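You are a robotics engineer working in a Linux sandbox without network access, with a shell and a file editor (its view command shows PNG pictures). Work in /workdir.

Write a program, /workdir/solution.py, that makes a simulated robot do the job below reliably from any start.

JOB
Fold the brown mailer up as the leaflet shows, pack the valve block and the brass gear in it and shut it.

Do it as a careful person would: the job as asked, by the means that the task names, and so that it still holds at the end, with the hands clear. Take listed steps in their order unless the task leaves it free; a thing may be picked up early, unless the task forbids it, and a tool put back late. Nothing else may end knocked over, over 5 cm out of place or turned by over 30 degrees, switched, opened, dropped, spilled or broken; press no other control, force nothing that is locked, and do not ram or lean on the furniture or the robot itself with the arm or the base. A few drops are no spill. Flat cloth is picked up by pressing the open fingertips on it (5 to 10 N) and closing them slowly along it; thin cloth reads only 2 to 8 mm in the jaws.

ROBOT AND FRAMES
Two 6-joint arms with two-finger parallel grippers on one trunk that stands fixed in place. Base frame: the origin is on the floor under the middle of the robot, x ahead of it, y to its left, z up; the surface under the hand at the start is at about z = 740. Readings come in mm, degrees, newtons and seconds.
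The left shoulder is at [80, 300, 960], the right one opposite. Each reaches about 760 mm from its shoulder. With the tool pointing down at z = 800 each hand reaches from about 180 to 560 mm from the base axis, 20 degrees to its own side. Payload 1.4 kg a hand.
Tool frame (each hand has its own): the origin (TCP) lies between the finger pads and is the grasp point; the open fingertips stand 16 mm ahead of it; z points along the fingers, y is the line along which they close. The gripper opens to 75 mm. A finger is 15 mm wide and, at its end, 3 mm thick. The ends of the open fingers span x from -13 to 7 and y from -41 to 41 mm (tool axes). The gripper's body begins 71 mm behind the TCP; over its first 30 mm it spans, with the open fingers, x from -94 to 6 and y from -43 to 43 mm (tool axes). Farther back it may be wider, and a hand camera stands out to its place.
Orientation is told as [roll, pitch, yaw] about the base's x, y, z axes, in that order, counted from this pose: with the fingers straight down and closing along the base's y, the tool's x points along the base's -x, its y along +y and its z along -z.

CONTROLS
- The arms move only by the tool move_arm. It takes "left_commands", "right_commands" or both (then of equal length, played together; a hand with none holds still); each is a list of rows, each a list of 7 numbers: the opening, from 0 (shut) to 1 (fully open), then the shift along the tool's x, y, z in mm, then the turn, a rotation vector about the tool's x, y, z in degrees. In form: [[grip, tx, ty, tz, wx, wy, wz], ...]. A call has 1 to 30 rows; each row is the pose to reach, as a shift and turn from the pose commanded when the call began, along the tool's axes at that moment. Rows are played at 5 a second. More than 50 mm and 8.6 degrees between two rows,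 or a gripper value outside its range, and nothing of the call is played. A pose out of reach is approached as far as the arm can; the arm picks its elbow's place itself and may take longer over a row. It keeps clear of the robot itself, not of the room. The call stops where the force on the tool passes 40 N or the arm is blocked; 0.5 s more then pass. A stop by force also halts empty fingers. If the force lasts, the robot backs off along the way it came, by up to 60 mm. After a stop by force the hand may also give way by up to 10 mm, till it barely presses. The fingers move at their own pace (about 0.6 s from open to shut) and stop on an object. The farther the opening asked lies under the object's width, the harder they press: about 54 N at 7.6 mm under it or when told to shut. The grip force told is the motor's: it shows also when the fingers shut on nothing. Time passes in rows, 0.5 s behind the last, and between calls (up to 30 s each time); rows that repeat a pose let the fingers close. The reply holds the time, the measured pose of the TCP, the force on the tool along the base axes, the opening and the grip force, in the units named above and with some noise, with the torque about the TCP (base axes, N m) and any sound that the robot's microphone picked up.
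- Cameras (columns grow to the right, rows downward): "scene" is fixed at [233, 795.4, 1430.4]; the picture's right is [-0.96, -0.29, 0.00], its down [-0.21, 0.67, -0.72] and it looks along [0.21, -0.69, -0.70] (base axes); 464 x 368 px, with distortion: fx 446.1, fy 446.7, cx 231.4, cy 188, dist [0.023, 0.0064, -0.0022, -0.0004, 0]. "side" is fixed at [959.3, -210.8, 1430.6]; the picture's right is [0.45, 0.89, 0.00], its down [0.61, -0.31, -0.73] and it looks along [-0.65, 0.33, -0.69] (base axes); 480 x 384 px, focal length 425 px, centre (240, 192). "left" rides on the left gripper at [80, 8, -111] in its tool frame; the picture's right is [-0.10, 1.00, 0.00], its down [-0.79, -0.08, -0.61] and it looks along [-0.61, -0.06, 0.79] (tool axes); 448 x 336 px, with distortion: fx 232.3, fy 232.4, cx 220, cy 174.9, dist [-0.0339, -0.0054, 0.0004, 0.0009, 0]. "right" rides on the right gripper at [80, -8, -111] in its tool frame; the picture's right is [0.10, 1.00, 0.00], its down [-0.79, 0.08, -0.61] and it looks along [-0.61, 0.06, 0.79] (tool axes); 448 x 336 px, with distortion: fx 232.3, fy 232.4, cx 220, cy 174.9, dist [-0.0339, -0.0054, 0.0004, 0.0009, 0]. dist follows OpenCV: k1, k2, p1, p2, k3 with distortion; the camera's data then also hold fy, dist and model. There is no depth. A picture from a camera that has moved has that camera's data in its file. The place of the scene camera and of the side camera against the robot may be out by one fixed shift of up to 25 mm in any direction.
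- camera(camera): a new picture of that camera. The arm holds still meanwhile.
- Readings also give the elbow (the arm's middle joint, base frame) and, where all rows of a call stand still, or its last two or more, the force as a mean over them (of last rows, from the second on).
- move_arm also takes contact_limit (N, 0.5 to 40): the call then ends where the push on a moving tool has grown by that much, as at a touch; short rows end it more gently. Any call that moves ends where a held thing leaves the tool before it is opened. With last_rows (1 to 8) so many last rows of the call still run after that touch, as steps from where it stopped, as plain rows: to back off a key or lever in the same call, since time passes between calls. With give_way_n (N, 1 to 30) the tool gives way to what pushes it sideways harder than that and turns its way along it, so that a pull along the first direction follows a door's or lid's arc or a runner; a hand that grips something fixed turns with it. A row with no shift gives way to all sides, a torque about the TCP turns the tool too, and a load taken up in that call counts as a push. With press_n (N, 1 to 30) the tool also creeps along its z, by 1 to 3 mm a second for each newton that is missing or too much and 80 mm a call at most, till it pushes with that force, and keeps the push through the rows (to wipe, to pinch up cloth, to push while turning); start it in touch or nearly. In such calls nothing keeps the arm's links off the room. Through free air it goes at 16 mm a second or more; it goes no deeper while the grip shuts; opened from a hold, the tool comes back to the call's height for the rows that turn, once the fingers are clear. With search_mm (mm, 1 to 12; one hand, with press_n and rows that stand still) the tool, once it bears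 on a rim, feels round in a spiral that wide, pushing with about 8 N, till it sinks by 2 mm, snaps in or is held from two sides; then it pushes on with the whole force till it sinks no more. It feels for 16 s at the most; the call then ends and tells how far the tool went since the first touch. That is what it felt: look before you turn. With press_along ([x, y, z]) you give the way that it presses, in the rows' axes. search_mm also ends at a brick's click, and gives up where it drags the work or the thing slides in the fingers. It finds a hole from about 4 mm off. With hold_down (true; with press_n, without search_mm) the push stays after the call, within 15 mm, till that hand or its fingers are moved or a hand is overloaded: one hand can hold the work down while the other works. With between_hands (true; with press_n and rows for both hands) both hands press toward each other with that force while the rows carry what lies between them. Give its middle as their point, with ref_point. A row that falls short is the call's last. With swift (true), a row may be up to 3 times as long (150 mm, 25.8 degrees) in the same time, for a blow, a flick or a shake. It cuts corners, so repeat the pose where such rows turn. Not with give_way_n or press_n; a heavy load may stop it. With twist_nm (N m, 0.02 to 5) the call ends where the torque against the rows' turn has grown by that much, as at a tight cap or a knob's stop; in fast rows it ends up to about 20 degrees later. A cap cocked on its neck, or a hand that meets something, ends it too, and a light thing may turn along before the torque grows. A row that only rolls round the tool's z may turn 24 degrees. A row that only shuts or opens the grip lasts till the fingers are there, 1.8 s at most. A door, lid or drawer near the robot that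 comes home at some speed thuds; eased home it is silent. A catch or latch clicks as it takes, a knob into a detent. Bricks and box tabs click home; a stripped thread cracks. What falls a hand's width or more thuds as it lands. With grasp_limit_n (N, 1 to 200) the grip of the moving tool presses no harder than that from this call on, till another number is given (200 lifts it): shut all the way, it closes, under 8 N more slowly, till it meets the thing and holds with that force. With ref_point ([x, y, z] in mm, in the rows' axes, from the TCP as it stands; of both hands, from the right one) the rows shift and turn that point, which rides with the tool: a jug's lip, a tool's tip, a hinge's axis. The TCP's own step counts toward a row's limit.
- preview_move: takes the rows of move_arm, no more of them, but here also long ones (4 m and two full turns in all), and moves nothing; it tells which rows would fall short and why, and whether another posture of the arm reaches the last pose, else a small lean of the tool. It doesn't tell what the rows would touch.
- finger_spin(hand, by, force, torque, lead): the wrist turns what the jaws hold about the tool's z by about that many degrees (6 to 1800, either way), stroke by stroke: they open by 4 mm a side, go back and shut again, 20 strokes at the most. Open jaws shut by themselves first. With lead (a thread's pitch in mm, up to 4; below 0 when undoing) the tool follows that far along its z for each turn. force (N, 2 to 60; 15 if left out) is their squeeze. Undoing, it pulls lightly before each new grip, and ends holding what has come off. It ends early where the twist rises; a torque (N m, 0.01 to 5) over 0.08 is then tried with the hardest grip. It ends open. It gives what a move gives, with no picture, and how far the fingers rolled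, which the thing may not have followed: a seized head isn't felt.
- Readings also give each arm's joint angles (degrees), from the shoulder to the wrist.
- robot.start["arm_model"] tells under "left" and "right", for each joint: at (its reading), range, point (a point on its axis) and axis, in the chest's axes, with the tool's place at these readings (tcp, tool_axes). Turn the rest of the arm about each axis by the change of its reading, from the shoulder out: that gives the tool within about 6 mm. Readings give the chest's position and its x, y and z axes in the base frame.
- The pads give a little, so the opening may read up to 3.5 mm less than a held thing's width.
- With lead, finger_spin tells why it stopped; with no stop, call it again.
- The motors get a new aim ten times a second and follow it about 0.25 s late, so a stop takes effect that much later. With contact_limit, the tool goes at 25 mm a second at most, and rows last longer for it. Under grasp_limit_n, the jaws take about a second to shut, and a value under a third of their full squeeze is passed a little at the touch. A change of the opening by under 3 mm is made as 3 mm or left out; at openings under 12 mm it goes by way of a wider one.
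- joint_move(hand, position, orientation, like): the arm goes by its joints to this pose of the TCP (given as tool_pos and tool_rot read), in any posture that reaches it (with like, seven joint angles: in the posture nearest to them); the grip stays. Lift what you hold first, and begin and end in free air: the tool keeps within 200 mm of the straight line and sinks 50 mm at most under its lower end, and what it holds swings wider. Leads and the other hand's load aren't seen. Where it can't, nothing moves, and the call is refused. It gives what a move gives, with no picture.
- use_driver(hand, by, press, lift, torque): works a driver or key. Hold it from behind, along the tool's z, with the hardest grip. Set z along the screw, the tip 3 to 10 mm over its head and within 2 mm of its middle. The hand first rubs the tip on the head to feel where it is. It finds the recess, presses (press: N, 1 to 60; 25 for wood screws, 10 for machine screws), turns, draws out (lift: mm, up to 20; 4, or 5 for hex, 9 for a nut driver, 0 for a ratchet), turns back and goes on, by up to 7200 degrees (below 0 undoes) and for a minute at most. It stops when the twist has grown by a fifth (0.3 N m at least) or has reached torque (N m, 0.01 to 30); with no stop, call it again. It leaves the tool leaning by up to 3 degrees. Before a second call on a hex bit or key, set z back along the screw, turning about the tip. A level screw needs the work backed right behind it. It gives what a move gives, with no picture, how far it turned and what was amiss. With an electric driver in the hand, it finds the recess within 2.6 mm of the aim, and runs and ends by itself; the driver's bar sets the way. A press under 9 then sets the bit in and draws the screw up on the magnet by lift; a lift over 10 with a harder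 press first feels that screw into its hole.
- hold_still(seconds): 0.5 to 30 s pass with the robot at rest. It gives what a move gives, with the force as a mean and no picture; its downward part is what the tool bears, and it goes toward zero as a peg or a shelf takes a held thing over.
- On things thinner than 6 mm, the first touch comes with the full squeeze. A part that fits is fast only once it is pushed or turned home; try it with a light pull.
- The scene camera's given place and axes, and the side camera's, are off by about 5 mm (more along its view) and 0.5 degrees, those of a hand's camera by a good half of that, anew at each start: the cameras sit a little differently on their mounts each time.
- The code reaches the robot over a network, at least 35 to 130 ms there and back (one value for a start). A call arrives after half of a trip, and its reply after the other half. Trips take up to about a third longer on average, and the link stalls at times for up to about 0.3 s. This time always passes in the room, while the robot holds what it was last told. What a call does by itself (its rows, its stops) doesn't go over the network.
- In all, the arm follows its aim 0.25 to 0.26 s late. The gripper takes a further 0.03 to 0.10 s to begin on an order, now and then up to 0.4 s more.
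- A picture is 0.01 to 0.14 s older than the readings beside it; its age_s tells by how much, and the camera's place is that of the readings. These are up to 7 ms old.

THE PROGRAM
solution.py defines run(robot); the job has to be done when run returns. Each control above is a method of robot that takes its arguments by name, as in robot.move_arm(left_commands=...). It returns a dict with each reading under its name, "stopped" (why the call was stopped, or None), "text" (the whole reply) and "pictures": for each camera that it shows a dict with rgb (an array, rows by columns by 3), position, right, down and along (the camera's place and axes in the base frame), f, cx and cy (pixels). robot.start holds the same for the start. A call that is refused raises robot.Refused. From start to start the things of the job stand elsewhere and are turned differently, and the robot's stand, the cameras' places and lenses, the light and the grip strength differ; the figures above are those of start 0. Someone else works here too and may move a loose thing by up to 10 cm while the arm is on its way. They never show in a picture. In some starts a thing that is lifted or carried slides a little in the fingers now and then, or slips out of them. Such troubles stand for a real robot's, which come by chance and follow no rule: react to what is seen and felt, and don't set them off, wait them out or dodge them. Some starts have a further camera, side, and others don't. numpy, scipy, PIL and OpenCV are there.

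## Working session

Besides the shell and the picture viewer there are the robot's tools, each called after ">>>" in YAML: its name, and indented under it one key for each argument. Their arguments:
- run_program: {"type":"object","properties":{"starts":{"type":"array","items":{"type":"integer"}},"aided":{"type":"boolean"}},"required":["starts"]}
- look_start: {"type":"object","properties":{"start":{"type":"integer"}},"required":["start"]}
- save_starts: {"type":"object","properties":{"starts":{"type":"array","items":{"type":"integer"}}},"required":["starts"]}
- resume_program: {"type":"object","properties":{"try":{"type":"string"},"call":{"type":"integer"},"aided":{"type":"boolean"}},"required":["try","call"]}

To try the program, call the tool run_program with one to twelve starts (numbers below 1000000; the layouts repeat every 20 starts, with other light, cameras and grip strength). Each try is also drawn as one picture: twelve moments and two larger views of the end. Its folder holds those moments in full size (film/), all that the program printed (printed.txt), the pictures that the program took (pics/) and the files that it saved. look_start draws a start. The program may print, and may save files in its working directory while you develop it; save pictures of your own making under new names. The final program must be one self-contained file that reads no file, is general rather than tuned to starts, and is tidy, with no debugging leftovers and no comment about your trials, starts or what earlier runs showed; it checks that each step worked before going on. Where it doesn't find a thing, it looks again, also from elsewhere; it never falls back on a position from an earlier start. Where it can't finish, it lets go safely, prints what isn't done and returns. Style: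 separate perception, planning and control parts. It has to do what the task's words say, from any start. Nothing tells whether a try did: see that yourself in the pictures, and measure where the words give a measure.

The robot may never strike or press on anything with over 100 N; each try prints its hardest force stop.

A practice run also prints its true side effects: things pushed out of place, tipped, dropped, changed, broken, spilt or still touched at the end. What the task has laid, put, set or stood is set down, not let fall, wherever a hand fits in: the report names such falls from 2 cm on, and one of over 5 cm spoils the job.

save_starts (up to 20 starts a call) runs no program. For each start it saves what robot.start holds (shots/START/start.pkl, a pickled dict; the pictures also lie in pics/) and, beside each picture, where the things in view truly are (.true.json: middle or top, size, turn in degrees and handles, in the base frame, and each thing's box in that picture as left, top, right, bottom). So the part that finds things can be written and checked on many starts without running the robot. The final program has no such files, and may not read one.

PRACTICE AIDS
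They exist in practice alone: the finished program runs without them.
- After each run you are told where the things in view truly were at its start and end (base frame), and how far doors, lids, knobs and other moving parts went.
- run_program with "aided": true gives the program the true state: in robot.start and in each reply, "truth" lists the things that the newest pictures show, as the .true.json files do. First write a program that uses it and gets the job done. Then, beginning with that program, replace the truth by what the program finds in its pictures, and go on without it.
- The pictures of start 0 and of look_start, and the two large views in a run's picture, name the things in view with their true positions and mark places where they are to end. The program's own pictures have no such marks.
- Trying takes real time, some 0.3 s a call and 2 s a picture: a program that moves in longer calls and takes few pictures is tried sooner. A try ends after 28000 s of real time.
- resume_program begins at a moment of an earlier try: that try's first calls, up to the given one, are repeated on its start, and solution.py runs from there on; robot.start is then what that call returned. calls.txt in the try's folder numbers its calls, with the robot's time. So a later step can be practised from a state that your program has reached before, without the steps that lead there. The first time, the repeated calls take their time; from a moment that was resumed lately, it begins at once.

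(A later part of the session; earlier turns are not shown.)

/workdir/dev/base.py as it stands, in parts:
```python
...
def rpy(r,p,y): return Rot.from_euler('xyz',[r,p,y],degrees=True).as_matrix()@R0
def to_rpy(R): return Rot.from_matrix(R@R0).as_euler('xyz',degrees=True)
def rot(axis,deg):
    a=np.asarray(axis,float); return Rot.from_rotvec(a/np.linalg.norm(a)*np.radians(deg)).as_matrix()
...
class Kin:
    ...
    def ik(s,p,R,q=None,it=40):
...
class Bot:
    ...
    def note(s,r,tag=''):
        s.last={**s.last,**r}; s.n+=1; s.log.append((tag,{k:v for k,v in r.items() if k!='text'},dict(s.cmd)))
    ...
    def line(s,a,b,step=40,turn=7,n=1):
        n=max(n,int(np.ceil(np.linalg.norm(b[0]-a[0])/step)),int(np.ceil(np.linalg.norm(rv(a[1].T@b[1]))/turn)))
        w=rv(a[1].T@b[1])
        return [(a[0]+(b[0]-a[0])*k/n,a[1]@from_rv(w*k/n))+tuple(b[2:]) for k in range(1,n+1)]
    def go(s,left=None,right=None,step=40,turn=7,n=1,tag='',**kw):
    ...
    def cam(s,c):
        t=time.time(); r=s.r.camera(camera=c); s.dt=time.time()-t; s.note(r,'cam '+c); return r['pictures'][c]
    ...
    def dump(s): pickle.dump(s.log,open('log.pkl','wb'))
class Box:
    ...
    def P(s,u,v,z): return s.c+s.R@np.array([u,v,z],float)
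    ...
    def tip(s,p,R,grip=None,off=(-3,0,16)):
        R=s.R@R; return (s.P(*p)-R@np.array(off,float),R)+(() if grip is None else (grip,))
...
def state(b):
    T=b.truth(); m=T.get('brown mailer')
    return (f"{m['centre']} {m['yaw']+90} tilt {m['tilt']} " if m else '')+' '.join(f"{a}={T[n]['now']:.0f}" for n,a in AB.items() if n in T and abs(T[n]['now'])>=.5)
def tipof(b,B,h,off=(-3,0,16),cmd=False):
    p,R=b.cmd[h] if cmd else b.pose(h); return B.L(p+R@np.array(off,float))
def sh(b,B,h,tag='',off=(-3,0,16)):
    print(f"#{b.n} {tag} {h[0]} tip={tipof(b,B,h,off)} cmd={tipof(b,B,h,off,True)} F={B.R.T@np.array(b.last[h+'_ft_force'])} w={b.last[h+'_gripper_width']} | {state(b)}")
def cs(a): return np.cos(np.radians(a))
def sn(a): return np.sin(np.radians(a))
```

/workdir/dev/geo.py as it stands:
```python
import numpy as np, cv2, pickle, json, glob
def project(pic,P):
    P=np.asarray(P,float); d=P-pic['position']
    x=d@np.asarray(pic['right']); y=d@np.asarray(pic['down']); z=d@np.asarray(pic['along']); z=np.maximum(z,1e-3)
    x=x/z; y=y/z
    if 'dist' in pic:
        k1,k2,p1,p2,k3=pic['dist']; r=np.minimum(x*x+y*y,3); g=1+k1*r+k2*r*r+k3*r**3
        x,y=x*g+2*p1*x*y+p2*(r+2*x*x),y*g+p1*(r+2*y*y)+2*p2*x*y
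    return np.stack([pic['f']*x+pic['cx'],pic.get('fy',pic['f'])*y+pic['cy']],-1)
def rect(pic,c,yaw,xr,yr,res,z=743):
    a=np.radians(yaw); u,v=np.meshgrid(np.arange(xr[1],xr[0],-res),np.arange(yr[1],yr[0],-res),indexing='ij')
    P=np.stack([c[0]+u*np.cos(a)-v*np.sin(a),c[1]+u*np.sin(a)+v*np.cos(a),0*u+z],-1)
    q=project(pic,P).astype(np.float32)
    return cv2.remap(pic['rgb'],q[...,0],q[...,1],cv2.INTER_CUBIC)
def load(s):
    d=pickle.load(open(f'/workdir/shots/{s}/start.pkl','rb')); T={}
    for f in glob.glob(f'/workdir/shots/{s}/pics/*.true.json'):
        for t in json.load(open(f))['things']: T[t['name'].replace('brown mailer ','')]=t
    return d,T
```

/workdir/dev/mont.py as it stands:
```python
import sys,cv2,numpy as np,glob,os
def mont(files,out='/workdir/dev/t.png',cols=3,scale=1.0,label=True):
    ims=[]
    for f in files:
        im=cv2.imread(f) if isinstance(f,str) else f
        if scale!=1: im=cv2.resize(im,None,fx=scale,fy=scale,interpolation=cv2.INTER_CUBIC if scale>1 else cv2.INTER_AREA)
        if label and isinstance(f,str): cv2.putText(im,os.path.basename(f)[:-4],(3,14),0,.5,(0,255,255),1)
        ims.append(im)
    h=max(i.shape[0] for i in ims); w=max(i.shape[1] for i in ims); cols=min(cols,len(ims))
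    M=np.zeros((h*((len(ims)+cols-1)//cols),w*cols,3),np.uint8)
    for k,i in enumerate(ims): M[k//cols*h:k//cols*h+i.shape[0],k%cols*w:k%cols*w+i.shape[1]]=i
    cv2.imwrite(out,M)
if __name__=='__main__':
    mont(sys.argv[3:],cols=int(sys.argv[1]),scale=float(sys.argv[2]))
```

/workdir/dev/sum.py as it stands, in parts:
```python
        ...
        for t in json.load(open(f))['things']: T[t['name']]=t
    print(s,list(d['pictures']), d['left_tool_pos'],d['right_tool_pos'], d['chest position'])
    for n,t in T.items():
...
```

>>> run_program:
  starts: [17]
  aided: true

```text
start 17: the program ran to its end; ended at 30 s after 19 calls; force stops 0; side effects: mailer front is still touched; picture: runs/010_start17/film.png
truly, at the start (base frame, mm): brown mailer middle [379.0, 4.0, 741.0], turned -98.0 degrees; valve block middle [484.0, 325.0, 748.0], turned -75.0 degrees; brown mailer inside top [383.0, 3.0, 743.0], turned -98.0 degrees; brass gear middle [558.0, -288.0, 748.0], turned 89.0 degrees; brown mailer right inner wall middle [351.0, -194.0, 741.0], turned to 0.0 degrees (shut 90.0, open 0.0); brown mailer left inner wall middle [406.0, 201.0, 741.0], turned to 0.0 degrees (shut 90.0, open 0.0); brown mailer right wall top middle [356.0, -160.0, 741.0], turned to 0.0 degrees (shut 90.0, open 0.0); brown mailer left wall top middle [402.0, 167.0, 741.0], turned to 0.0 degrees (shut 90.0, open 0.0); brown mailer right outer wall middle [360.0, -125.0, 741.0], turned to -0.0 degrees (shut 90.0, open 0.0); brown mailer right front ear middle [276.0, -103.0, 741.0], turned to -0.0 degrees (shut 90.0, open 0.0); brown mailer left front ear middle [310.0, 135.0, 741.0], turned to -0.0 degrees (shut 90.0, open 0.0)
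truly, at the end (base frame, mm): brown mailer middle [379.0, 4.0, 742.0], turned -98.0 degrees; valve block middle [484.0, 325.0, 748.0], turned -75.0 degrees; brown mailer inside top [383.0, 3.0, 743.0], turned -98.0 degrees; brass gear middle [558.0, -288.0, 748.0], turned 89.0 degrees; brown mailer right front ear middle [276.0, -103.0, 742.0], turned to 0.0 degrees (shut 90.0, open 0.0); brown mailer left front ear middle [310.0, 134.0, 744.0], turned to 5.9 degrees (shut 90.0, open 0.0); brown mailer front wall middle [292.0, 16.0, 741.0], turned to -0.0 degrees (shut 90.0, open 0.0); brown mailer right outer wall middle [360.0, -125.0, 742.0], turned to 0.0 degrees (shut 90.0, open 0.0); brown mailer left outer wall middle [397.0, 132.0, 742.0], turned to -0.0 degrees (shut 90.0, open 0.0); brown mailer left wall top middle [402.0, 167.0, 742.0], turned to -0.0 degrees (shut 90.0, open 0.0); brown mailer right wall top middle [356.0, -160.0, 742.0], turned to -0.0 degrees (shut 90.0, open 0.0); brown mailer left inner wall middle [406.0, 201.0, 742.0], turned to -0.0 degrees (shut 90.0, open 0.0); brown mailer right inner wall middle [351.0, -194.0, 742.0], turned to -0.0 degrees (shut 90.0, open 0.0); brown mailer right back ear middle [448.0, -127.0, 742.0], turned to 0.0 degrees (shut 90.0, open 0.0); brown mailer left back ear middle [481.0, 110.0, 742.0], turned to -0.0 degrees (shut 90.0, open 0.0); brown mailer back wall middle [466.0, -9.0, 742.0], turned to -0.0 degrees (shut 90.0, open 0.0)
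truly, parts that move: brown mailer right inner wall turns from 90 (shut) to 0 (open) degrees: 0 at the start, 0 to 0 on the way, -0 at the end; brown mailer left inner wall turns from 90 (shut) to 0 (open) degrees: 0 at the start, 0 to 0 on the way, -0 at the end; brown mailer right wall top turns from 90 (shut) to 0 (open) degrees: 0 at the start, 0 to 0 on the way, -0 at the end; brown mailer left wall top turns from 90 (shut) to 0 (open) degrees: 0 at the start, 0 to 0 on the way, -0 at the end; brown mailer right outer wall turns from 90 (shut) to 0 (open) degrees: -0 at the start, -0 to -0 on the way, 0 at the end; brown mailer right front ear turns from 90 (shut) to 0 (open) degrees: -0 at the start, -0 to -0 on the way, 0 at the end; brown mailer left front ear turns from 90 (shut) to 0 (open) degrees: -0 at the start, -0 to 23.3 on the way, 5.9 at the end; brown mailer front wall turns from 90 (shut) to 0 (open) degrees: 0 at the start, 0 to 0 on the way, -0 at the end
#4  l tip=[-83.4 148.4  -0.2] cmd=[-82. 147.  -3.] F=[-2.2  0.7  8.5] w=75.1 | [379.0, 4.0, 742.0] -8.0 tilt 0 
#5  l tip=[-83.5 147.2  -0.3] cmd=[-82.  140.   -1.2] F=[-1.7  3.4  5.3] w=75.1 | [379.0, 4.0, 742.0] -8.0 tilt 0 
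#6  l tip=[-84.1 144.1  -0.3] cmd=[-82.  135.   -1.2] F=[-2.8  4.   5.1] w=75.1 | [379.0, 4.0, 742.0] -8.0 tilt 0 
#7  l tip=[-84.2 140.9  -0.2] cmd=[-82.  130.   -1.2] F=[-2.4  4.8  3.7] w=75.1 | [379.0, 4.0, 742.0] -8.0 tilt 0 
#8  l tip=[-84.4 140.7   0.2] cmd=[-82.  126.   -1.2] F=[-1.2  6.5  1.8] w=75.1 | [379.0, 4.0, 742.0] -8.0 tilt 0 
#10 5 l tip=[-83.9 140.4   1. ] cmd=[-82.  125.9   2.9] F=[ 0.7  5.5 -1.7] w=75.1 | [379.0, 4.0, 742.0] -8.0 tilt 0 
#11 10 l tip=[-83.8 140.7   4.2] cmd=[-82.  125.5   6. ] F=[ 0.4  3.9 -3.3] w=75.1 | [379.0, 4.0, 742.0] -8.0 tilt 0 lfe=4
#12 15 l tip=[-83.6 139.9   7. ] cmd=[-82.  124.8   9.1] F=[ 1.3  5.1 -3.2] w=75.1 | [379.0, 4.0, 742.0] -8.0 tilt 0 lfe=7
#13 20 l tip=[-83.8 139.6   9.7] cmd=[-82.  123.8  12.1] F=[ 1.7  6.8 -1.8] w=75.1 | [379.0, 4.0, 742.0] -8.0 tilt 0 lfe=10
#14 30 l tip=[-83.7 138.6  15.2] cmd=[-82.  121.2  17.8] F=[ 1.7  6.9 -1.6] w=75.1 | [379.0, 4.0, 742.0] -8.0 tilt 0 lfe=16
#15 40 l tip=[-83.7 136.4  21.3] cmd=[-82.  117.6  22.9] F=[ 0.6  6.  -0.5] w=75.1 | [379.0, 4.0, 742.0] -8.0 tilt 0 lfe=23
#17 rel l tip=[-82.7 147.4  41.4] cmd=[-82.  143.6  44.8] F=[ 3.9 -0.8 -1.7] w=75.1 | [379.0, 4.0, 742.0] -8.0 tilt 0 lfe=6
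[379.0, 4.0, 742.0] -8.0 tilt 0 lfe=6
```

```bash
cd /workdir; cat > dev/e4.py <<'E'
def run(robot):
    b=Bot(robot); B=Box(b)
    Rr=rpy(0,0,0); u=-82
    Rl=rpy(-10,0,0); off=(-3,37.5,16)
    b.go(left=B.tip((u,170,80),Rl,1,off),right=B.tip((-85,-70,60),Rr,0))
    b.go(right=B.tip((-85,-70,15),Rr),left=B.tip((u,147,15),Rl,1,off),step=15)
    b.go(right=B.tip((-85,-70,-8),Rr),left=B.tip((u,147,-3),Rl,1,off),step=5)
    b.cam('scene'); sh(b,B,'left','',off)
    z0=tipof(b,B,'left',off)[2]-1
    b.go(left=[B.tip((u,v,z0),Rl,1,off) for v in (140,135,130,126)],n=2); sh(b,B,'left','',off)
    A=lambda a,r,R=Rl: B.tip((u,90+r*cs(a),z0+1+r*sn(a)),R,1,off)
    b.go(left=[A(a,36) for a in range(5,41,5)],n=2); sh(b,B,'left','',off)
    for a in (50,60,70):
        b.go(left=A(a,36,rpy(-10-(a-40),0,0)),n=3); sh(b,B,'left',a,off)
    b.cam('left')
    Rl=rpy(-45,0,0)
    b.go(left=A(40,80,Rl)); sh(b,B,'left','rel',off)
    b.go(left=[A(10,75,Rl),A(4,60,Rl),A(5,40,Rl)],step=5); sh(b,B,'left','under',off)
    b.cam('left')
    for top in (45,70,90,110,130,150,170):
        b.go(left=[A(a,38,rpy(-45+min(20,max(0,a-100)),0,0)) for a in np.arange(10,top+1,5)]); sh(b,B,'left',top,off)
        b.go(left=[A(a,38,rpy(-45+min(20,max(0,a-100)),0,0)) for a in np.arange(top,5,-10)]); sh(b,B,'left','rel',off)
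    b.cam('left')
    b.note(robot.hold_still(seconds=10)); print(state(b))
    b.dump()
E
cat dev/base.py dev/e4.py > solution.py
```

```text
(no output)
```

>>> run_program:
  starts: [17]
  aided: true

```text
start 17: the program ran to its end; ended at 86 s after 30 calls; force stops 0; side effects: mailer front is still touched; picture: runs/011_start17/film.png
truly, at the start (base frame, mm): brown mailer middle [379.0, 4.0, 741.0], turned -98.0 degrees; valve block middle [484.0, 325.0, 748.0], turned -75.0 degrees; brown mailer inside top [383.0, 3.0, 743.0], turned -98.0 degrees; brass gear middle [558.0, -288.0, 748.0], turned 89.0 degrees; brown mailer right inner wall middle [351.0, -194.0, 741.0], turned to 0.0 degrees (shut 90.0, open 0.0); brown mailer left inner wall middle [406.0, 201.0, 741.0], turned to 0.0 degrees (shut 90.0, open 0.0); brown mailer right wall top middle [356.0, -160.0, 741.0], turned to 0.0 degrees (shut 90.0, open 0.0); brown mailer left wall top middle [402.0, 167.0, 741.0], turned to 0.0 degrees (shut 90.0, open 0.0); brown mailer right outer wall middle [360.0, -125.0, 741.0], turned to -0.0 degrees (shut 90.0, open 0.0); brown mailer right front ear middle [276.0, -103.0, 741.0], turned to -0.0 degrees (shut 90.0, open 0.0); brown mailer left front ear middle [310.0, 135.0, 741.0], turned to -0.0 degrees (shut 90.0, open 0.0)
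truly, at the end (base frame, mm): brown mailer middle [379.0, 4.0, 742.0], turned -98.0 degrees; valve block middle [484.0, 325.0, 748.0], turned -75.0 degrees; brown mailer inside top [383.0, 3.0, 743.0], turned -98.0 degrees; brass gear middle [558.0, -288.0, 748.0], turned 89.0 degrees; brown mailer left front ear middle [306.0, 109.0, 767.0], turned to 90.7 degrees (shut 90.0, open 0.0); brown mailer right front ear middle [276.0, -103.0, 742.0], turned to 0.0 degrees (shut 90.0, open 0.0); brown mailer front wall middle [292.0, 16.0, 741.0], turned to -0.0 degrees (shut 90.0, open 0.0); brown mailer left outer wall middle [397.0, 132.0, 742.0], turned to -0.0 degrees (shut 90.0, open 0.0); brown mailer left wall top middle [402.0, 167.0, 742.0], turned to -0.0 degrees (shut 90.0, open 0.0); brown mailer right outer wall middle [360.0, -125.0, 742.0], turned to 0.0 degrees (shut 90.0, open 0.0); brown mailer left inner wall middle [406.0, 201.0, 742.0], turned to -0.0 degrees (shut 90.0, open 0.0); brown mailer right wall top middle [355.0, -160.0, 742.0], turned to -0.0 degrees (shut 90.0, open 0.0); brown mailer right inner wall middle [351.0, -194.0, 742.0], turned to -0.0 degrees (shut 90.0, open 0.0); brown mailer left back ear middle [481.0, 110.0, 742.0], turned to -0.0 degrees (shut 90.0, open 0.0); brown mailer right back ear middle [448.0, -127.0, 742.0], turned to 0.0 degrees (shut 90.0, open 0.0); brown mailer back wall middle [466.0, -9.0, 742.0], turned to -0.0 degrees (shut 90.0, open 0.0)
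truly, parts that move: brown mailer right inner wall turns from 90 (shut) to 0 (open) degrees: 0 at the start, 0 to 0 on the way, -0 at the end; brown mailer left inner wall turns from 90 (shut) to 0 (open) degrees: 0 at the start, 0 to 0 on the way, -0 at the end; brown mailer right wall top turns from 90 (shut) to 0 (open) degrees: 0 at the start, 0 to 0 on the way, -0 at the end; brown mailer left wall top turns from 90 (shut) to 0 (open) degrees: 0 at the start, 0 to 0 on the way, -0 at the end; brown mailer right outer wall turns from 90 (shut) to 0 (open) degrees: -0 at the start, -0 to -0 on the way, 0 at the end; brown mailer right front ear turns from 90 (shut) to 0 (open) degrees: -0 at the start, -0 to -0 on the way, 0 at the end; brown mailer left front ear turns from 90 (shut) to 0 (open) degrees: -0 at the start, -0 to 172 on the way, 90.7 at the end; brown mailer front wall turns from 90 (shut) to 0 (open) degrees: 0 at the start, 0 to 0 on the way, -0 at the end
4.0, 742.0] -8.0 tilt 0 lfe=26
#9 70 l tip=[-83.9 136.   22.2] cmd=[-82.  102.3  33.6] F=[-0.2 12.   6. ] w=75.1 | [379.0, 4.0, 742.0] -8.0 tilt 0 lfe=23
#11 rel l tip=[-78.1 155.3  48. ] cmd=[-82.  151.3  51.2] F=[-0.7 -0.4 -0.2] w=75.1 | [379.0, 4.0, 742.0] -8.0 tilt 0 lfe=8
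#12 under l tip=[-83.6 134.5   2.4] cmd=[-82.  129.8   3.3] F=[2.6 5.8 5.5] w=74.8 | [379.0, 4.0, 742.0] -8.0 tilt 0 lfe=12
#14 45 l tip=[-82.2 120.2  22.7] cmd=[-82.  116.9  26.7] F=[ 1.2  1.  -2.8] w=75.1 | [379.0, 4.0, 742.0] -8.0 tilt 0 lfe=40
#15 rel l tip=[-82.9 128.3   8.5] cmd=[-82.  126.7   9.6] F=[-0.4  0.4  2.2] w=75.1 | [379.0, 4.0, 742.0] -8.0 tilt 0 lfe=24
#16 70 l tip=[-81.6 106.5  33.3] cmd=[-82.  103.   35.5] F=[ 2.7  1.  -3. ] w=75.1 | [379.0, 4.0, 742.0] -8.0 tilt 0 lfe=66
#17 rel l tip=[-83.3 129.1   6.9] cmd=[-82.  127.4   6.4] F=[ 1.  -1.3  2.3] w=75.1 | [379.0, 4.0, 742.0] -8.0 tilt 0 lfe=31
#18 90 l tip=[-82.3  91.6  36.1] cmd=[-82.   90.   37.8] F=[ 3.6  1.5 -3.1] w=75.1 | [379.0, 4.0, 742.0] -8.0 tilt 0 lfe=91
#19 rel l tip=[-83.8 129.6   6.4] cmd=[-82.  127.4   6.4] F=[-1.   0.1  2. ] w=75.1 | [379.0, 4.0, 742.0] -8.0 tilt 0 lfe=45
#20 110 l tip=[-82.7  76.1  34.7] cmd=[-82.   77.   35.5] F=[-1.4  0.1 -0.5] w=75.1 | [379.0, 4.0, 742.0] -8.0 tilt 0 lfe=117
#21 rel l tip=[-83.4 129.5   6.5] cmd=[-82.  127.4   6.4] F=[ 0.4 -0.2  1.1] w=75.1 | [379.0, 4.0, 742.0] -8.0 tilt 0 lfe=60
STOP  None ['left hand out of reach, approached as far as the arm canrow 24 (row 24: the arm would meet the other arm; short by 4.0 mm and 0.0 degrees)']
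#22 130 l tip=[-82.   69.7  33.5] cmd=[-82.   69.7  33.5] F=[-2.9  1.3  0.8] w=75.1 | [379.0, 4.0, 742.0] -8.0 tilt 0 lfe=126
#23 rel l tip=[-84.5 131.4   6.9] cmd=[-82.  127.4   6.4] F=[-0.1 -0.8  1.4] w=75.1 | [379.0, 4.0, 742.0] -8.0 tilt 0 lfe=67
STOP  None ['left hand out of reach, approached as far as the arm canrow 25 (row 25: the arm would meet the other arm; short by 5.0 mm and 0.0 degrees)']
#24 150 l tip=[-81.2  69.4  32.1] cmd=[-81.2  69.4  32.1] F=[-3.6  1.3  1.4] w=75.1 | [379.0, 4.0, 742.0] -8.0 tilt 0 lfe=127
#25 rel l tip=[-84.3 130.    6.6] cmd=[-82.  127.4   6.4] F=[-0.6 -0.3  1.2] w=75.1 | [379.0, 4.0, 742.0] -8.0 tilt 0 lfe=73
#27 170 l tip=[-84.2  56.    8.7] cmd=[-82.   52.6   6.4] F=[-1.3  3.   8.9] w=74.8 | [379.0, 4.0, 742.0] -8.0 tilt 0 lfe=172
#28 rel l tip=[-84.6 131.1   5.8] cmd=[-82.  127.4   6.4] F=[-2.2 -0.7  2.2] w=75.1 | [379.0, 4.0, 742.0] -8.0 tilt 0 lfe=91
[379.0, 4.0, 742.0] -8.0 tilt 0 lfe=91
```

```bash
cd /workdir
cat > dev/e6.py <<'E'
def run(robot):
    b=Bot(robot); B=Box(b); u=-82; off=(-3,37.5,16); z0=-1.2
    b.cmd['left']=B.tip((u,90+40*cs(5),z0+1+40*sn(5)),rpy(-45,0,0),1,off)[:2]
    A=lambda a,r: B.tip((u,90+r*cs(a),z0+1+r*sn(a)),rpy(-45+min(35,max(0,a-80)),0,0),1,off)
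    for top,wait in ((90,0),(90,0),(90,0),(90,30),(90,0),(170,0),(170,0),(170,30),(170,0)):
        b.go(left=[A(a,38) for a in np.arange(10,top+1,10)]); s=state(b)[-8:]
        if wait: b.note(robot.hold_still(seconds=wait))
        b.go(left=[A(a,38) for a in np.arange(top,5,-10)]); print(top,wait,s,state(b)[-8:])
    for i in range(4): b.note(robot.hold_still(seconds=30)); print(state(b))
    b.dump()
E
cat dev/base.py dev/e6.py > solution.py; head -9 runs/011_start17/printed.txt
```

```text
#4  l tip=[-83.4 148.4  -0.2] cmd=[-82. 147.  -3.] F=[-2.2  0.7  8.5] w=75.1 | [379.0, 4.0, 742.0] -8.0 tilt 0 
#5  l tip=[-84.  140.6  -0.2] cmd=[-82.  126.   -1.2] F=[-1.8  6.1  3. ] w=75.1 | [379.0, 4.0, 742.0] -8.0 tilt 0 
#6  l tip=[-83.8 136.3  21.3] cmd=[-82.  117.6  22.9] F=[ 0.8  6.3 -0.4] w=75.1 | [379.0, 4.0, 742.0] -8.0 tilt 0 lfe=23
#7 50 l tip=[-83.5 135.2  24.8] cmd=[-82.  113.1  27.4] F=[4.  4.1 0.2] w=75.1 | [379.0, 4.0, 742.0] -8.0 tilt 0 lfe=27
#8 60 l tip=[-83.3 135.7  23.9] cmd=[-82. 108.  31.] F=[3.2 7.1 2.4] w=75.1 | [379.0, 4.0, 742.0] -8.0 tilt 0 lfe=26
#9 70 l tip=[-83.9 136.   22.2] cmd=[-82.  102.3  33.6] F=[-0.2 12.   6. ] w=75.1 | [379.0, 4.0, 742.0] -8.0 tilt 0 lfe=23
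#11 rel l tip=[-78.1 155.3  48. ] cmd=[-82.  151.3  51.2] F=[-0.7 -0.4 -0.2] w=75.1 | [379.0, 4.0, 742.0] -8.0 tilt 0 lfe=8
#12 under l tip=[-83.6 134.5   2.4] cmd=[-82.  129.8   3.3] F=[2.6 5.8 5.5] w=74.8 | [379.0, 4.0, 742.0] -8.0 tilt 0 lfe=12
#14 45 l tip=[-82.2 120.2  22.7] cmd=[-82.  116.9  26.7] F=[ 1.2  1.  -2.8] w=75.1 | [379.0, 4.0, 742.0] -8.0 tilt 0 lfe=40
```

>>> resume_program:
  try: "011_start17"
  call: 13
  aided: true

```text
start 17: the program ran to its end; ended at 251 s after 24 calls; force stops 0; side effects: mailer front is still touched; mailer left front ear is still touched; picture: runs/012_start17/film.png
truly, at the start (base frame, mm): brown mailer middle [379.0, 4.0, 741.0], turned -98.0 degrees; valve block middle [484.0, 325.0, 748.0], turned -75.0 degrees; brown mailer inside top [383.0, 3.0, 743.0], turned -98.0 degrees; brass gear middle [558.0, -288.0, 748.0], turned 89.0 degrees; brown mailer right inner wall middle [351.0, -194.0, 741.0], turned to 0.0 degrees (shut 90.0, open 0.0); brown mailer left inner wall middle [406.0, 201.0, 741.0], turned to 0.0 degrees (shut 90.0, open 0.0); brown mailer right wall top middle [356.0, -160.0, 741.0], turned to 0.0 degrees (shut 90.0, open 0.0); brown mailer left wall top middle [402.0, 167.0, 741.0], turned to 0.0 degrees (shut 90.0, open 0.0); brown mailer right outer wall middle [360.0, -125.0, 741.0], turned to -0.0 degrees (shut 90.0, open 0.0); brown mailer right front ear middle [276.0, -103.0, 741.0], turned to -0.0 degrees (shut 90.0, open 0.0); brown mailer left front ear middle [310.0, 135.0, 741.0], turned to -0.0 degrees (shut 90.0, open 0.0)
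truly, at the end (base frame, mm): brown mailer middle [379.0, 4.0, 742.0], turned -98.0 degrees; valve block middle [484.0, 325.0, 748.0], turned -75.0 degrees; brown mailer inside top [382.0, 3.0, 743.0], turned -98.0 degrees; brass gear middle [558.0, -288.0, 748.0], turned 89.0 degrees; brown mailer left front ear middle [303.0, 89.0, 755.0], turned to 148.2 degrees (shut 90.0, open 0.0); brown mailer right front ear middle [276.0, -103.0, 742.0], turned to 0.0 degrees (shut 90.0, open 0.0); brown mailer front wall middle [292.0, 16.0, 741.0], turned to -0.0 degrees (shut 90.0, open 0.0); brown mailer right outer wall middle [360.0, -125.0, 742.0], turned to 0.0 degrees (shut 90.0, open 0.0); brown mailer right wall top middle [355.0, -160.0, 742.0], turned to -0.0 degrees (shut 90.0, open 0.0); brown mailer left outer wall middle [397.0, 132.0, 742.0], turned to -0.0 degrees (shut 90.0, open 0.0); brown mailer right inner wall middle [351.0, -194.0, 742.0], turned to -0.0 degrees (shut 90.0, open 0.0); brown mailer left wall top middle [402.0, 167.0, 742.0], turned to 0.0 degrees (shut 90.0, open 0.0); brown mailer back wall middle [466.0, -9.0, 742.0], turned to -0.0 degrees (shut 90.0, open 0.0); brown mailer right back ear middle [447.0, -127.0, 742.0], turned to 0.0 degrees (shut 90.0, open 0.0); brown mailer left inner wall middle [406.0, 201.0, 742.0], turned to 0.0 degrees (shut 90.0, open 0.0); brown mailer left back ear middle [481.0, 110.0, 742.0], turned to -0.0 degrees (shut 90.0, open 0.0)
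truly, parts that move: brown mailer right inner wall turns from 90 (shut) to 0 (open) degrees: 0 at the start, 0 to 0 on the way, -0 at the end; brown mailer left inner wall turns from 90 (shut) to 0 (open) degrees: 0 at the start, 0 to 0 on the way, 0 at the end; brown mailer right wall top turns from 90 (shut) to 0 (open) degrees: 0 at the start, 0 to 0 on the way, -0 at the end; brown mailer left wall top turns from 90 (shut) to 0 (open) degrees: 0 at the start, 0 to 0 on the way, 0 at the end; brown mailer right outer wall turns from 90 (shut) to 0 (open) degrees: -0 at the start, -0 to -0 on the way, 0 at the end; brown mailer right front ear turns from 90 (shut) to 0 (open) degrees: -0 at the start, -0 to -0 on the way, 0 at the end; brown mailer left front ear turns from 90 (shut) to 0 (open) degrees: -0 at the start, -0 to 151.2 on the way, 148.2 at the end; brown mailer front wall turns from 90 (shut) to 0 (open) degrees: 0 at the start, 0 to 0 on the way, -0 at the end
90 0 0 lfe=94 0 lfe=46
90 0 0 lfe=97 0 lfe=49
90 0 0 lfe=98 0 lfe=50
90 30 0 lfe=97 0 lfe=52
90 0 0 lfe=98 0 lfe=52
STOP  None ['left hand out of reach, approached as far as the arm canrow 14 (row 14: the arm would meet the other arm; short by 8.0 mm and 6.0 degrees)']
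STOP  None ['left hand out of reach, approached as far as the arm canrow 2 (row 2: the arm would meet the other arm; short by 20.0 mm and 5.0 degrees)']
170 0  lfe=108  lfe=151
STOP  None ['left hand out of reach, approached as far as the arm canrow 20 (row 20: the arm would meet the other arm; short by 8.0 mm and 1.0 degrees)']
STOP  None ['left hand out of reach, approached as far as the arm canrow 1 (row 1: the arm would meet the other arm; short by 32.0 mm and 1.0 degrees)']
170 0  lfe=122  lfe=121
STOP  None ['left hand out of reach, approached as far as the arm canrow 18 (row 18: the arm would meet the other arm; short by 4.0 mm and 3.0 degrees)']
STOP  None ['left hand out of reach, approached as far as the arm canrow 2 (row 2: the arm would meet the other arm; short by 19.0 mm and 4.0 degrees)']
170 30  lfe=115  lfe=149
STOP  None ['left hand out of reach, approached as far as the arm canrow 18 (row 18: the arm would meet the other arm; short by 7.0 mm and 5.0 degrees)']
STOP  None ['left hand out of reach, approached as far as the arm canrow 2 (row 2: the arm would meet the other arm; short by 20.0 mm and 5.0 degrees)']
170 0  lfe=112  lfe=149
[379.0, 4.0, 742.0] -8.0 tilt 0 lfe=148
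[379.0, 4.0, 742.0] -8.0 tilt 0 lfe=148
[379.0, 4.0, 742.0] -8.0 tilt 0 lfe=148
[379.0, 4.0, 742.0] -8.0 tilt 0 lfe=148
```

```bash
cd /workdir
cat > dev/e7.py <<'E'
def run(robot):
    b=Bot(robot); B=Box(b); rng=np.random.default_rng(1)
    K={h:Kin(robot.start['arm_model'][h]) for h in H}
    park={'left':(np.array([250,450,950.]),rpy(0,0,0)),'right':(np.array([250,-450,950.]),rpy(0,0,0))}
    def jm(h,p,R):
        b.note(robot.joint_move(hand=h,position=[float(x) for x in p],orientation=[float(x) for x in to_rpy(R)]),'jm'); b.cmd[h]=(np.array(p,float),R)
    b.go(left=park['left'],right=park['right']); b.cam('scene'); b.cam('side')
    for h,sg in (('left',1),('right',-1)):
        views=[]
        while len(views)<24:
            R=rot([1,0,0],-sg*rng.uniform(-15,50))@rot([0,1,0],rng.uniform(-35,30))@rpy(0,0,rng.uniform(-110,110))
            al=R@np.array([-.61,0,.79])
            if al[2]>-.55: continue
            tgt=B.P(rng.uniform(-60,120),rng.uniform(-80,80),0); c=tgt-al*rng.uniform(220,330); p=c-R@np.array([80,0,-111])
            if p[2]<830 or p[0]<260 or p[0]>520 or c[0]<200 or p[1]*sg<-80 or p[1]*sg>330: continue
            q,e=K[h].ik(p,R)
            if e>.5 or (q<K[h].rng[:,0]+6).any() or (q>K[h].rng[:,1]-6).any(): continue
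            views.append((q,p,R))
        q0=K[h].at
        while views:
            i=int(np.argmin([np.abs(v[0]-q0).sum() for v in views])); q0,p,R=views.pop(i)
            try: jm(h,p,R)
            except robot.Refused as e: print('ref',str(e)[:80]); continue
            b.note(robot.hold_still(seconds=.5),'hold'); b.cam(h)
        jm(h,*park[h])
    # the right hand seen by the left camera
    for yaw,g in ((0,1),(90,1),(90,0),(0,0)):
        jm('right',[380,-90,850],rpy(0,0,yaw)); b.go(right=(*b.cmd['right'],g),n=4)
        if yaw==0 and g: jm('left',[380,130,860],rpy(-52,0,0)@rot([0,0,1],90))
        b.cam('left')
    b.dump()
E
cat dev/base.py dev/e7.py > solution.py
```

```text
(no output)
```

>>> run_program:
  starts: [17,10]
  aided: true

```text
start 17: the program ran to its end; ended at 126 s after 162 calls; force stops 0; side effects: none; picture: runs/013_start17/film.png
truly, at the start (base frame, mm): brown mailer middle [379.0, 4.0, 741.0], turned -98.0 degrees; valve block middle [484.0, 325.0, 748.0], turned -75.0 degrees; brown mailer inside top [383.0, 3.0, 743.0], turned -98.0 degrees; brass gear middle [558.0, -288.0, 748.0], turned 89.0 degrees; brown mailer right inner wall middle [351.0, -194.0, 741.0], turned to 0.0 degrees (shut 90.0, open 0.0); brown mailer left inner wall middle [406.0, 201.0, 741.0], turned to 0.0 degrees (shut 90.0, open 0.0); brown mailer right wall top middle [356.0, -160.0, 741.0], turned to 0.0 degrees (shut 90.0, open 0.0); brown mailer left wall top middle [402.0, 167.0, 741.0], turned to 0.0 degrees (shut 90.0, open 0.0); brown mailer right outer wall middle [360.0, -125.0, 741.0], turned to -0.0 degrees (shut 90.0, open 0.0); brown mailer right front ear middle [276.0, -103.0, 741.0], turned to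 -0.0 degrees (shut 90.0, open 0.0); brown mailer left front ear middle [310.0, 135.0, 741.0], turned to -0.0 degrees (shut 90.0, open 0.0)
truly, at the end (base frame, mm): brown mailer middle [379.0, 4.0, 741.0], turned -98.0 degrees; valve block middle [484.0, 325.0, 748.0], turned -75.0 degrees; brown mailer inside top [383.0, 3.0, 743.0], turned -98.0 degrees; brass gear middle [558.0, -288.0, 748.0], turned 89.0 degrees; brown mailer right outer wall middle [360.0, -125.0, 741.0], turned to -0.0 degrees (shut 90.0, open 0.0); brown mailer left outer wall middle [397.0, 132.0, 741.0], turned to -0.0 degrees (shut 90.0, open 0.0); brown mailer left wall top middle [402.0, 167.0, 741.0], turned to 0.0 degrees (shut 90.0, open 0.0); brown mailer right wall top middle [356.0, -160.0, 741.0], turned to 0.0 degrees (shut 90.0, open 0.0); brown mailer right back ear middle [448.0, -127.0, 741.0], turned to 0.0 degrees (shut 90.0, open 0.0); brown mailer left front ear middle [310.0, 135.0, 741.0], turned to -0.0 degrees (shut 90.0, open 0.0); brown mailer left inner wall middle [406.0, 201.0, 741.0], turned to 0.0 degrees (shut 90.0, open 0.0); brown mailer right front ear middle [276.0, -103.0, 741.0], turned to -0.0 degrees (shut 90.0, open 0.0); brown mailer right inner wall middle [351.0, -194.0, 741.0], turned to 0.0 degrees (shut 90.0, open 0.0); brown mailer left back ear middle [481.0, 110.0, 741.0], turned to 0.0 degrees (shut 90.0, open 0.0); brown mailer back wall middle [466.0, -9.0, 741.0], turned to -0.0 degrees (shut 90.0, open 0.0); brown mailer front wall middle [292.0, 16.0, 741.0], turned to 0.0 degrees (shut 90.0, open 0.0)
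truly, parts that move: brown mailer right inner wall turns from 90 (shut) to 0 (open) degrees: 0 at the start, 0 to 0 on the way, 0 at the end; brown mailer left inner wall turns from 90 (shut) to 0 (open) degrees: 0 at the start, 0 to 0 on the way, 0 at the end; brown mailer right wall top turns from 90 (shut) to 0 (open) degrees: 0 at the start, 0 to 0 on the way, 0 at the end; brown mailer left wall top turns from 90 (shut) to 0 (open) degrees: 0 at the start, 0 to 0 on the way, 0 at the end; brown mailer right outer wall turns from 90 (shut) to 0 (open) degrees: -0 at the start, -0 to -0 on the way, -0 at the end; brown mailer right front ear turns from 90 (shut) to 0 (open) degrees: -0 at the start, -0 to -0 on the way, -0 at the end; brown mailer left front ear turns from 90 (shut) to 0 (open) degrees: -0 at the start, -0 to -0 on the way, -0 at the end; brown mailer left outer wall turns from 90 (shut) to 0 (open) degrees: -0 at the start, -0 to -0 on the way, -0 at the end

start 10: the program ran to its end; ended at 133 s after 162 calls; force stops 0; side effects: none; picture: runs/013_start10/film.png
truly, at the start (base frame, mm): brown mailer middle [377.0, -39.0, 741.0], turned -95.0 degrees; valve block middle [492.0, 306.0, 748.0], turned -61.0 degrees; brown mailer inside top [381.0, -40.0, 743.0], turned -95.0 degrees; brass gear middle [624.0, -239.0, 748.0], turned 40.0 degrees; brown mailer left front ear middle [301.0, 88.0, 741.0], turned to -0.0 degrees (shut 90.0, open 0.0); brown mailer left wall top middle [392.0, 125.0, 741.0], turned to 0.0 degrees (shut 90.0, open 0.0); brown mailer left outer wall middle [388.0, 90.0, 741.0], turned to -0.0 degrees (shut 90.0, open 0.0); brown mailer left inner wall middle [395.0, 159.0, 741.0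], turned to 0.0 degrees (shut 90.0, open 0.0); brown mailer front wall middle [289.0, -31.0, 741.0], turned to 0.0 degrees (shut 90.0, open 0.0); brown mailer left back ear middle [474.0, 72.0, 741.0], turned to 0.0 degrees (shut 90.0, open 0.0); brown mailer back wall middle [464.0, -47.0, 741.0], turned to -0.0 degrees (shut 90.0, open 0.0); brown mailer left lid wing middle [561.0, 54.0, 741.0], turned to 0.0 degrees (shut 90.0, open 0.0); brown mailer right front ear middle [279.0, -151.0, 741.0], turned to -0.0 degrees (shut 90.0, open 0.0); brown mailer right outer wall middle [365.0, -169.0, 741.0], turned to -0.0 degrees (shut 90.0, open 0.0); brown mailer right inner wall middle [358.0, -238.0, 741.0], turned to 0.0 degrees (shut 90.0, open 0.0); brown mailer lid middle [550.0, -55.0, 741.0], turned to -0.0 degrees (shut 90.0, open 0.0)
truly, at the end (base frame, mm): brown mailer middle [377.0, -39.0, 741.0], turned -95.0 degrees; valve block middle [492.0, 306.0, 748.0], turned -61.0 degrees; brown mailer inside top [381.0, -40.0, 743.0], turned -95.0 degrees; brass gear middle [624.0, -239.0, 748.0], turned 40.0 degrees; brown mailer left wall top middle [392.0, 125.0, 741.0], turned to 0.0 degrees (shut 90.0, open 0.0); brown mailer left inner wall middle [395.0, 159.0, 741.0], turned to 0.0 degrees (shut 90.0, open 0.0); brown mailer left outer wall middle [388.0, 90.0, 741.0], turned to -0.0 degrees (shut 90.0, open 0.0); brown mailer right outer wall middle [365.0, -169.0, 741.0], turned to -0.0 degrees (shut 90.0, open 0.0); brown mailer back wall middle [464.0, -47.0, 741.0], turned to -0.0 degrees (shut 90.0, open 0.0); brown mailer left front ear middle [301.0, 88.0, 741.0], turned to -0.0 degrees (shut 90.0, open 0.0); brown mailer right back ear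 middle [452.0, -167.0, 741.0], turned to 0.0 degrees (shut 90.0, open 0.0); brown mailer front wall middle [289.0, -31.0, 741.0], turned to 0.0 degrees (shut 90.0, open 0.0); brown mailer right wall top middle [362.0, -204.0, 741.0], turned to 0.0 degrees (shut 90.0, open 0.0); brown mailer right front ear middle [279.0, -151.0, 741.0], turned to -0.0 degrees (shut 90.0, open 0.0); brown mailer left back ear middle [474.0, 72.0, 741.0], turned to 0.0 degrees (shut 90.0, open 0.0); brown mailer right inner wall middle [358.0, -238.0, 741.0], turned to 0.0 degrees (shut 90.0, open 0.0)
truly, parts that move: brown mailer left front ear turns from 90 (shut) to 0 (open) degrees: -0 at the start, -0 to -0 on the way, -0 at the end; brown mailer left wall top turns from 90 (shut) to 0 (open) degrees: 0 at the start, 0 to 0 on the way, 0 at the end; brown mailer left outer wall turns from 90 (shut) to 0 (open) degrees: -0 at the start, -0 to -0 on the way, -0 at the end; brown mailer left inner wall turns from 90 (shut) to 0 (open) degrees: 0 at the start, 0 to 0 on the way, 0 at the end; brown mailer front wall turns from 90 (shut) to 0 (open) degrees: 0 at the start, 0 to 0 on the way, 0 at the end; brown mailer left back ear turns from 90 (shut) to 0 (open) degrees: 0 at the start, 0 to 0 on the way, 0 at the end; brown mailer back wall turns from 90 (shut) to 0 (open) degrees: -0 at the start, -0 to -0 on the way, -0 at the end; brown mailer left lid wing turns from 90 (shut) to 0 (open) degrees: 0 at the start, 0 to 0 on the way, 0 at the end
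```

```bash
cd /workdir; ls runs
```

```text
002_start17
003_start17
004_start17
005_start17
006_start17
007_start17
008_start17
009_start18
010_start17
011_start17
012_start17
013_start10
013_start17
```

```bash
cd /workdir; python3 dev/mont.py 2 1.8 $(ls runs/013_start17/pics/*.png | tail -4)
```

```text
(no output)
```

View /workdir/dev/t.png

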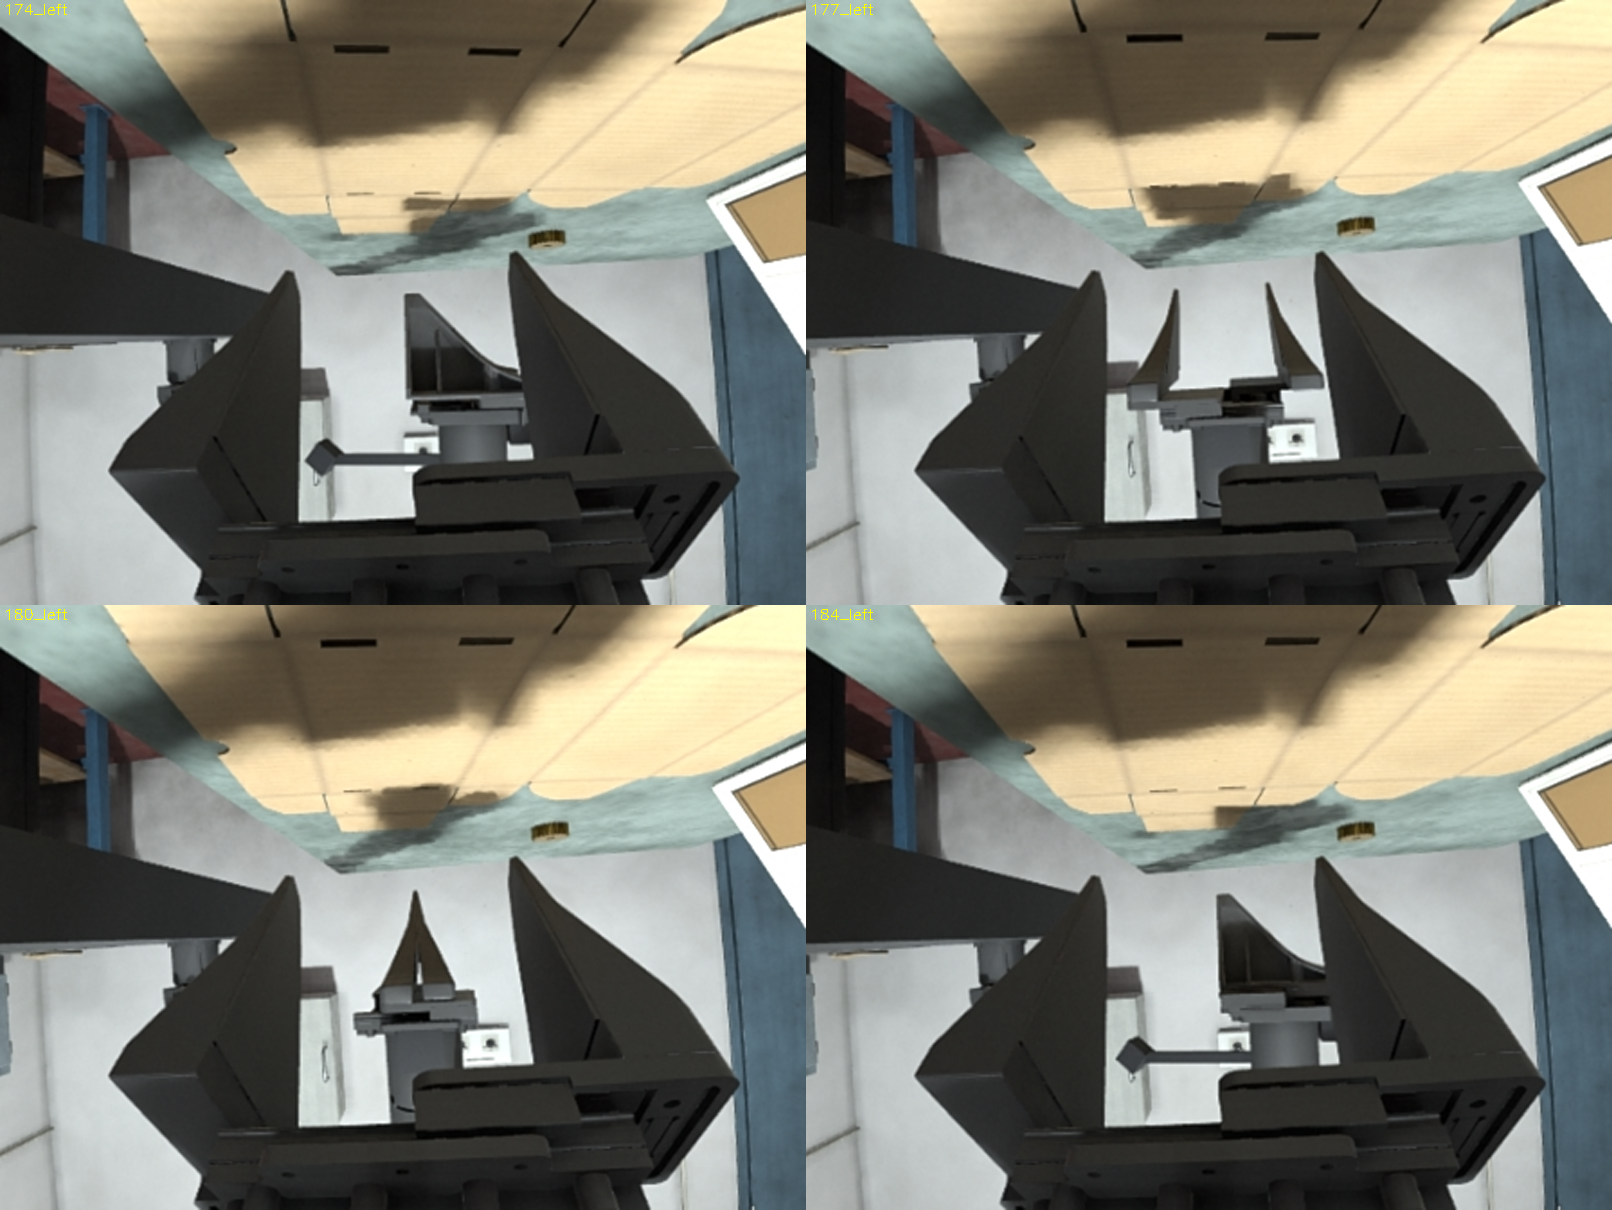

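```bash
cd /workdir; python3 - <<'E'
import sys; sys.path.insert(0,'dev')
from geo import *; from base import *; from mont import mont
L=pickle.load(open('runs/013_start17/log.pkl','rb'))
last={};out=[]
for tag,r,cmd in L:
    last.update(r)
    if tag=='cam left': out.append((r['pictures']['left'],np.array(last['right_tool_pos']),rpy(*last['right_tool_rot'])))
ims=[]
for (pic,p,R),ax,o in ((out[-1],0,0),(out[-3],1,7),(out[-2],1,7)):
    res=.35; lo,hi=(-110,110) if ax==0 else (-80,80)
    a,z=np.meshgrid(np.arange(lo,hi,res),np.arange(-170,30,res))
    P=np.stack([a,0*a+o,z] if ax==0 else [0*a+o,a,z],-1)@R.T+p
    q=project(pic,P).astype(np.float32); im=cv2.remap(pic['rgb'],q[...,0],q[...,1],cv2.INTER_CUBIC)[...,::-1]
    im=(255*(im/255)**.6).astype(np.uint8).copy()
    for t in range(-160,30,20):
        y=int((t+170)/res); cv2.line(im,(0,y),(im.shape[1],y),(0,200,255),1); cv2.putText(im,str(t),(2,y),0,.4,(0,0,255))
    for t in range(-100,110,20):
        x=int((t-lo)/res); cv2.line(im,(x,0),(x,im.shape[0]),(0,200,255),1); cv2.putText(im,str(t),(x,10),0,.4,(0,0,255))
    ims.append(im)
cv2.imwrite('dev/t.png',np.hstack(ims))
E
```

```text
(no output)
```

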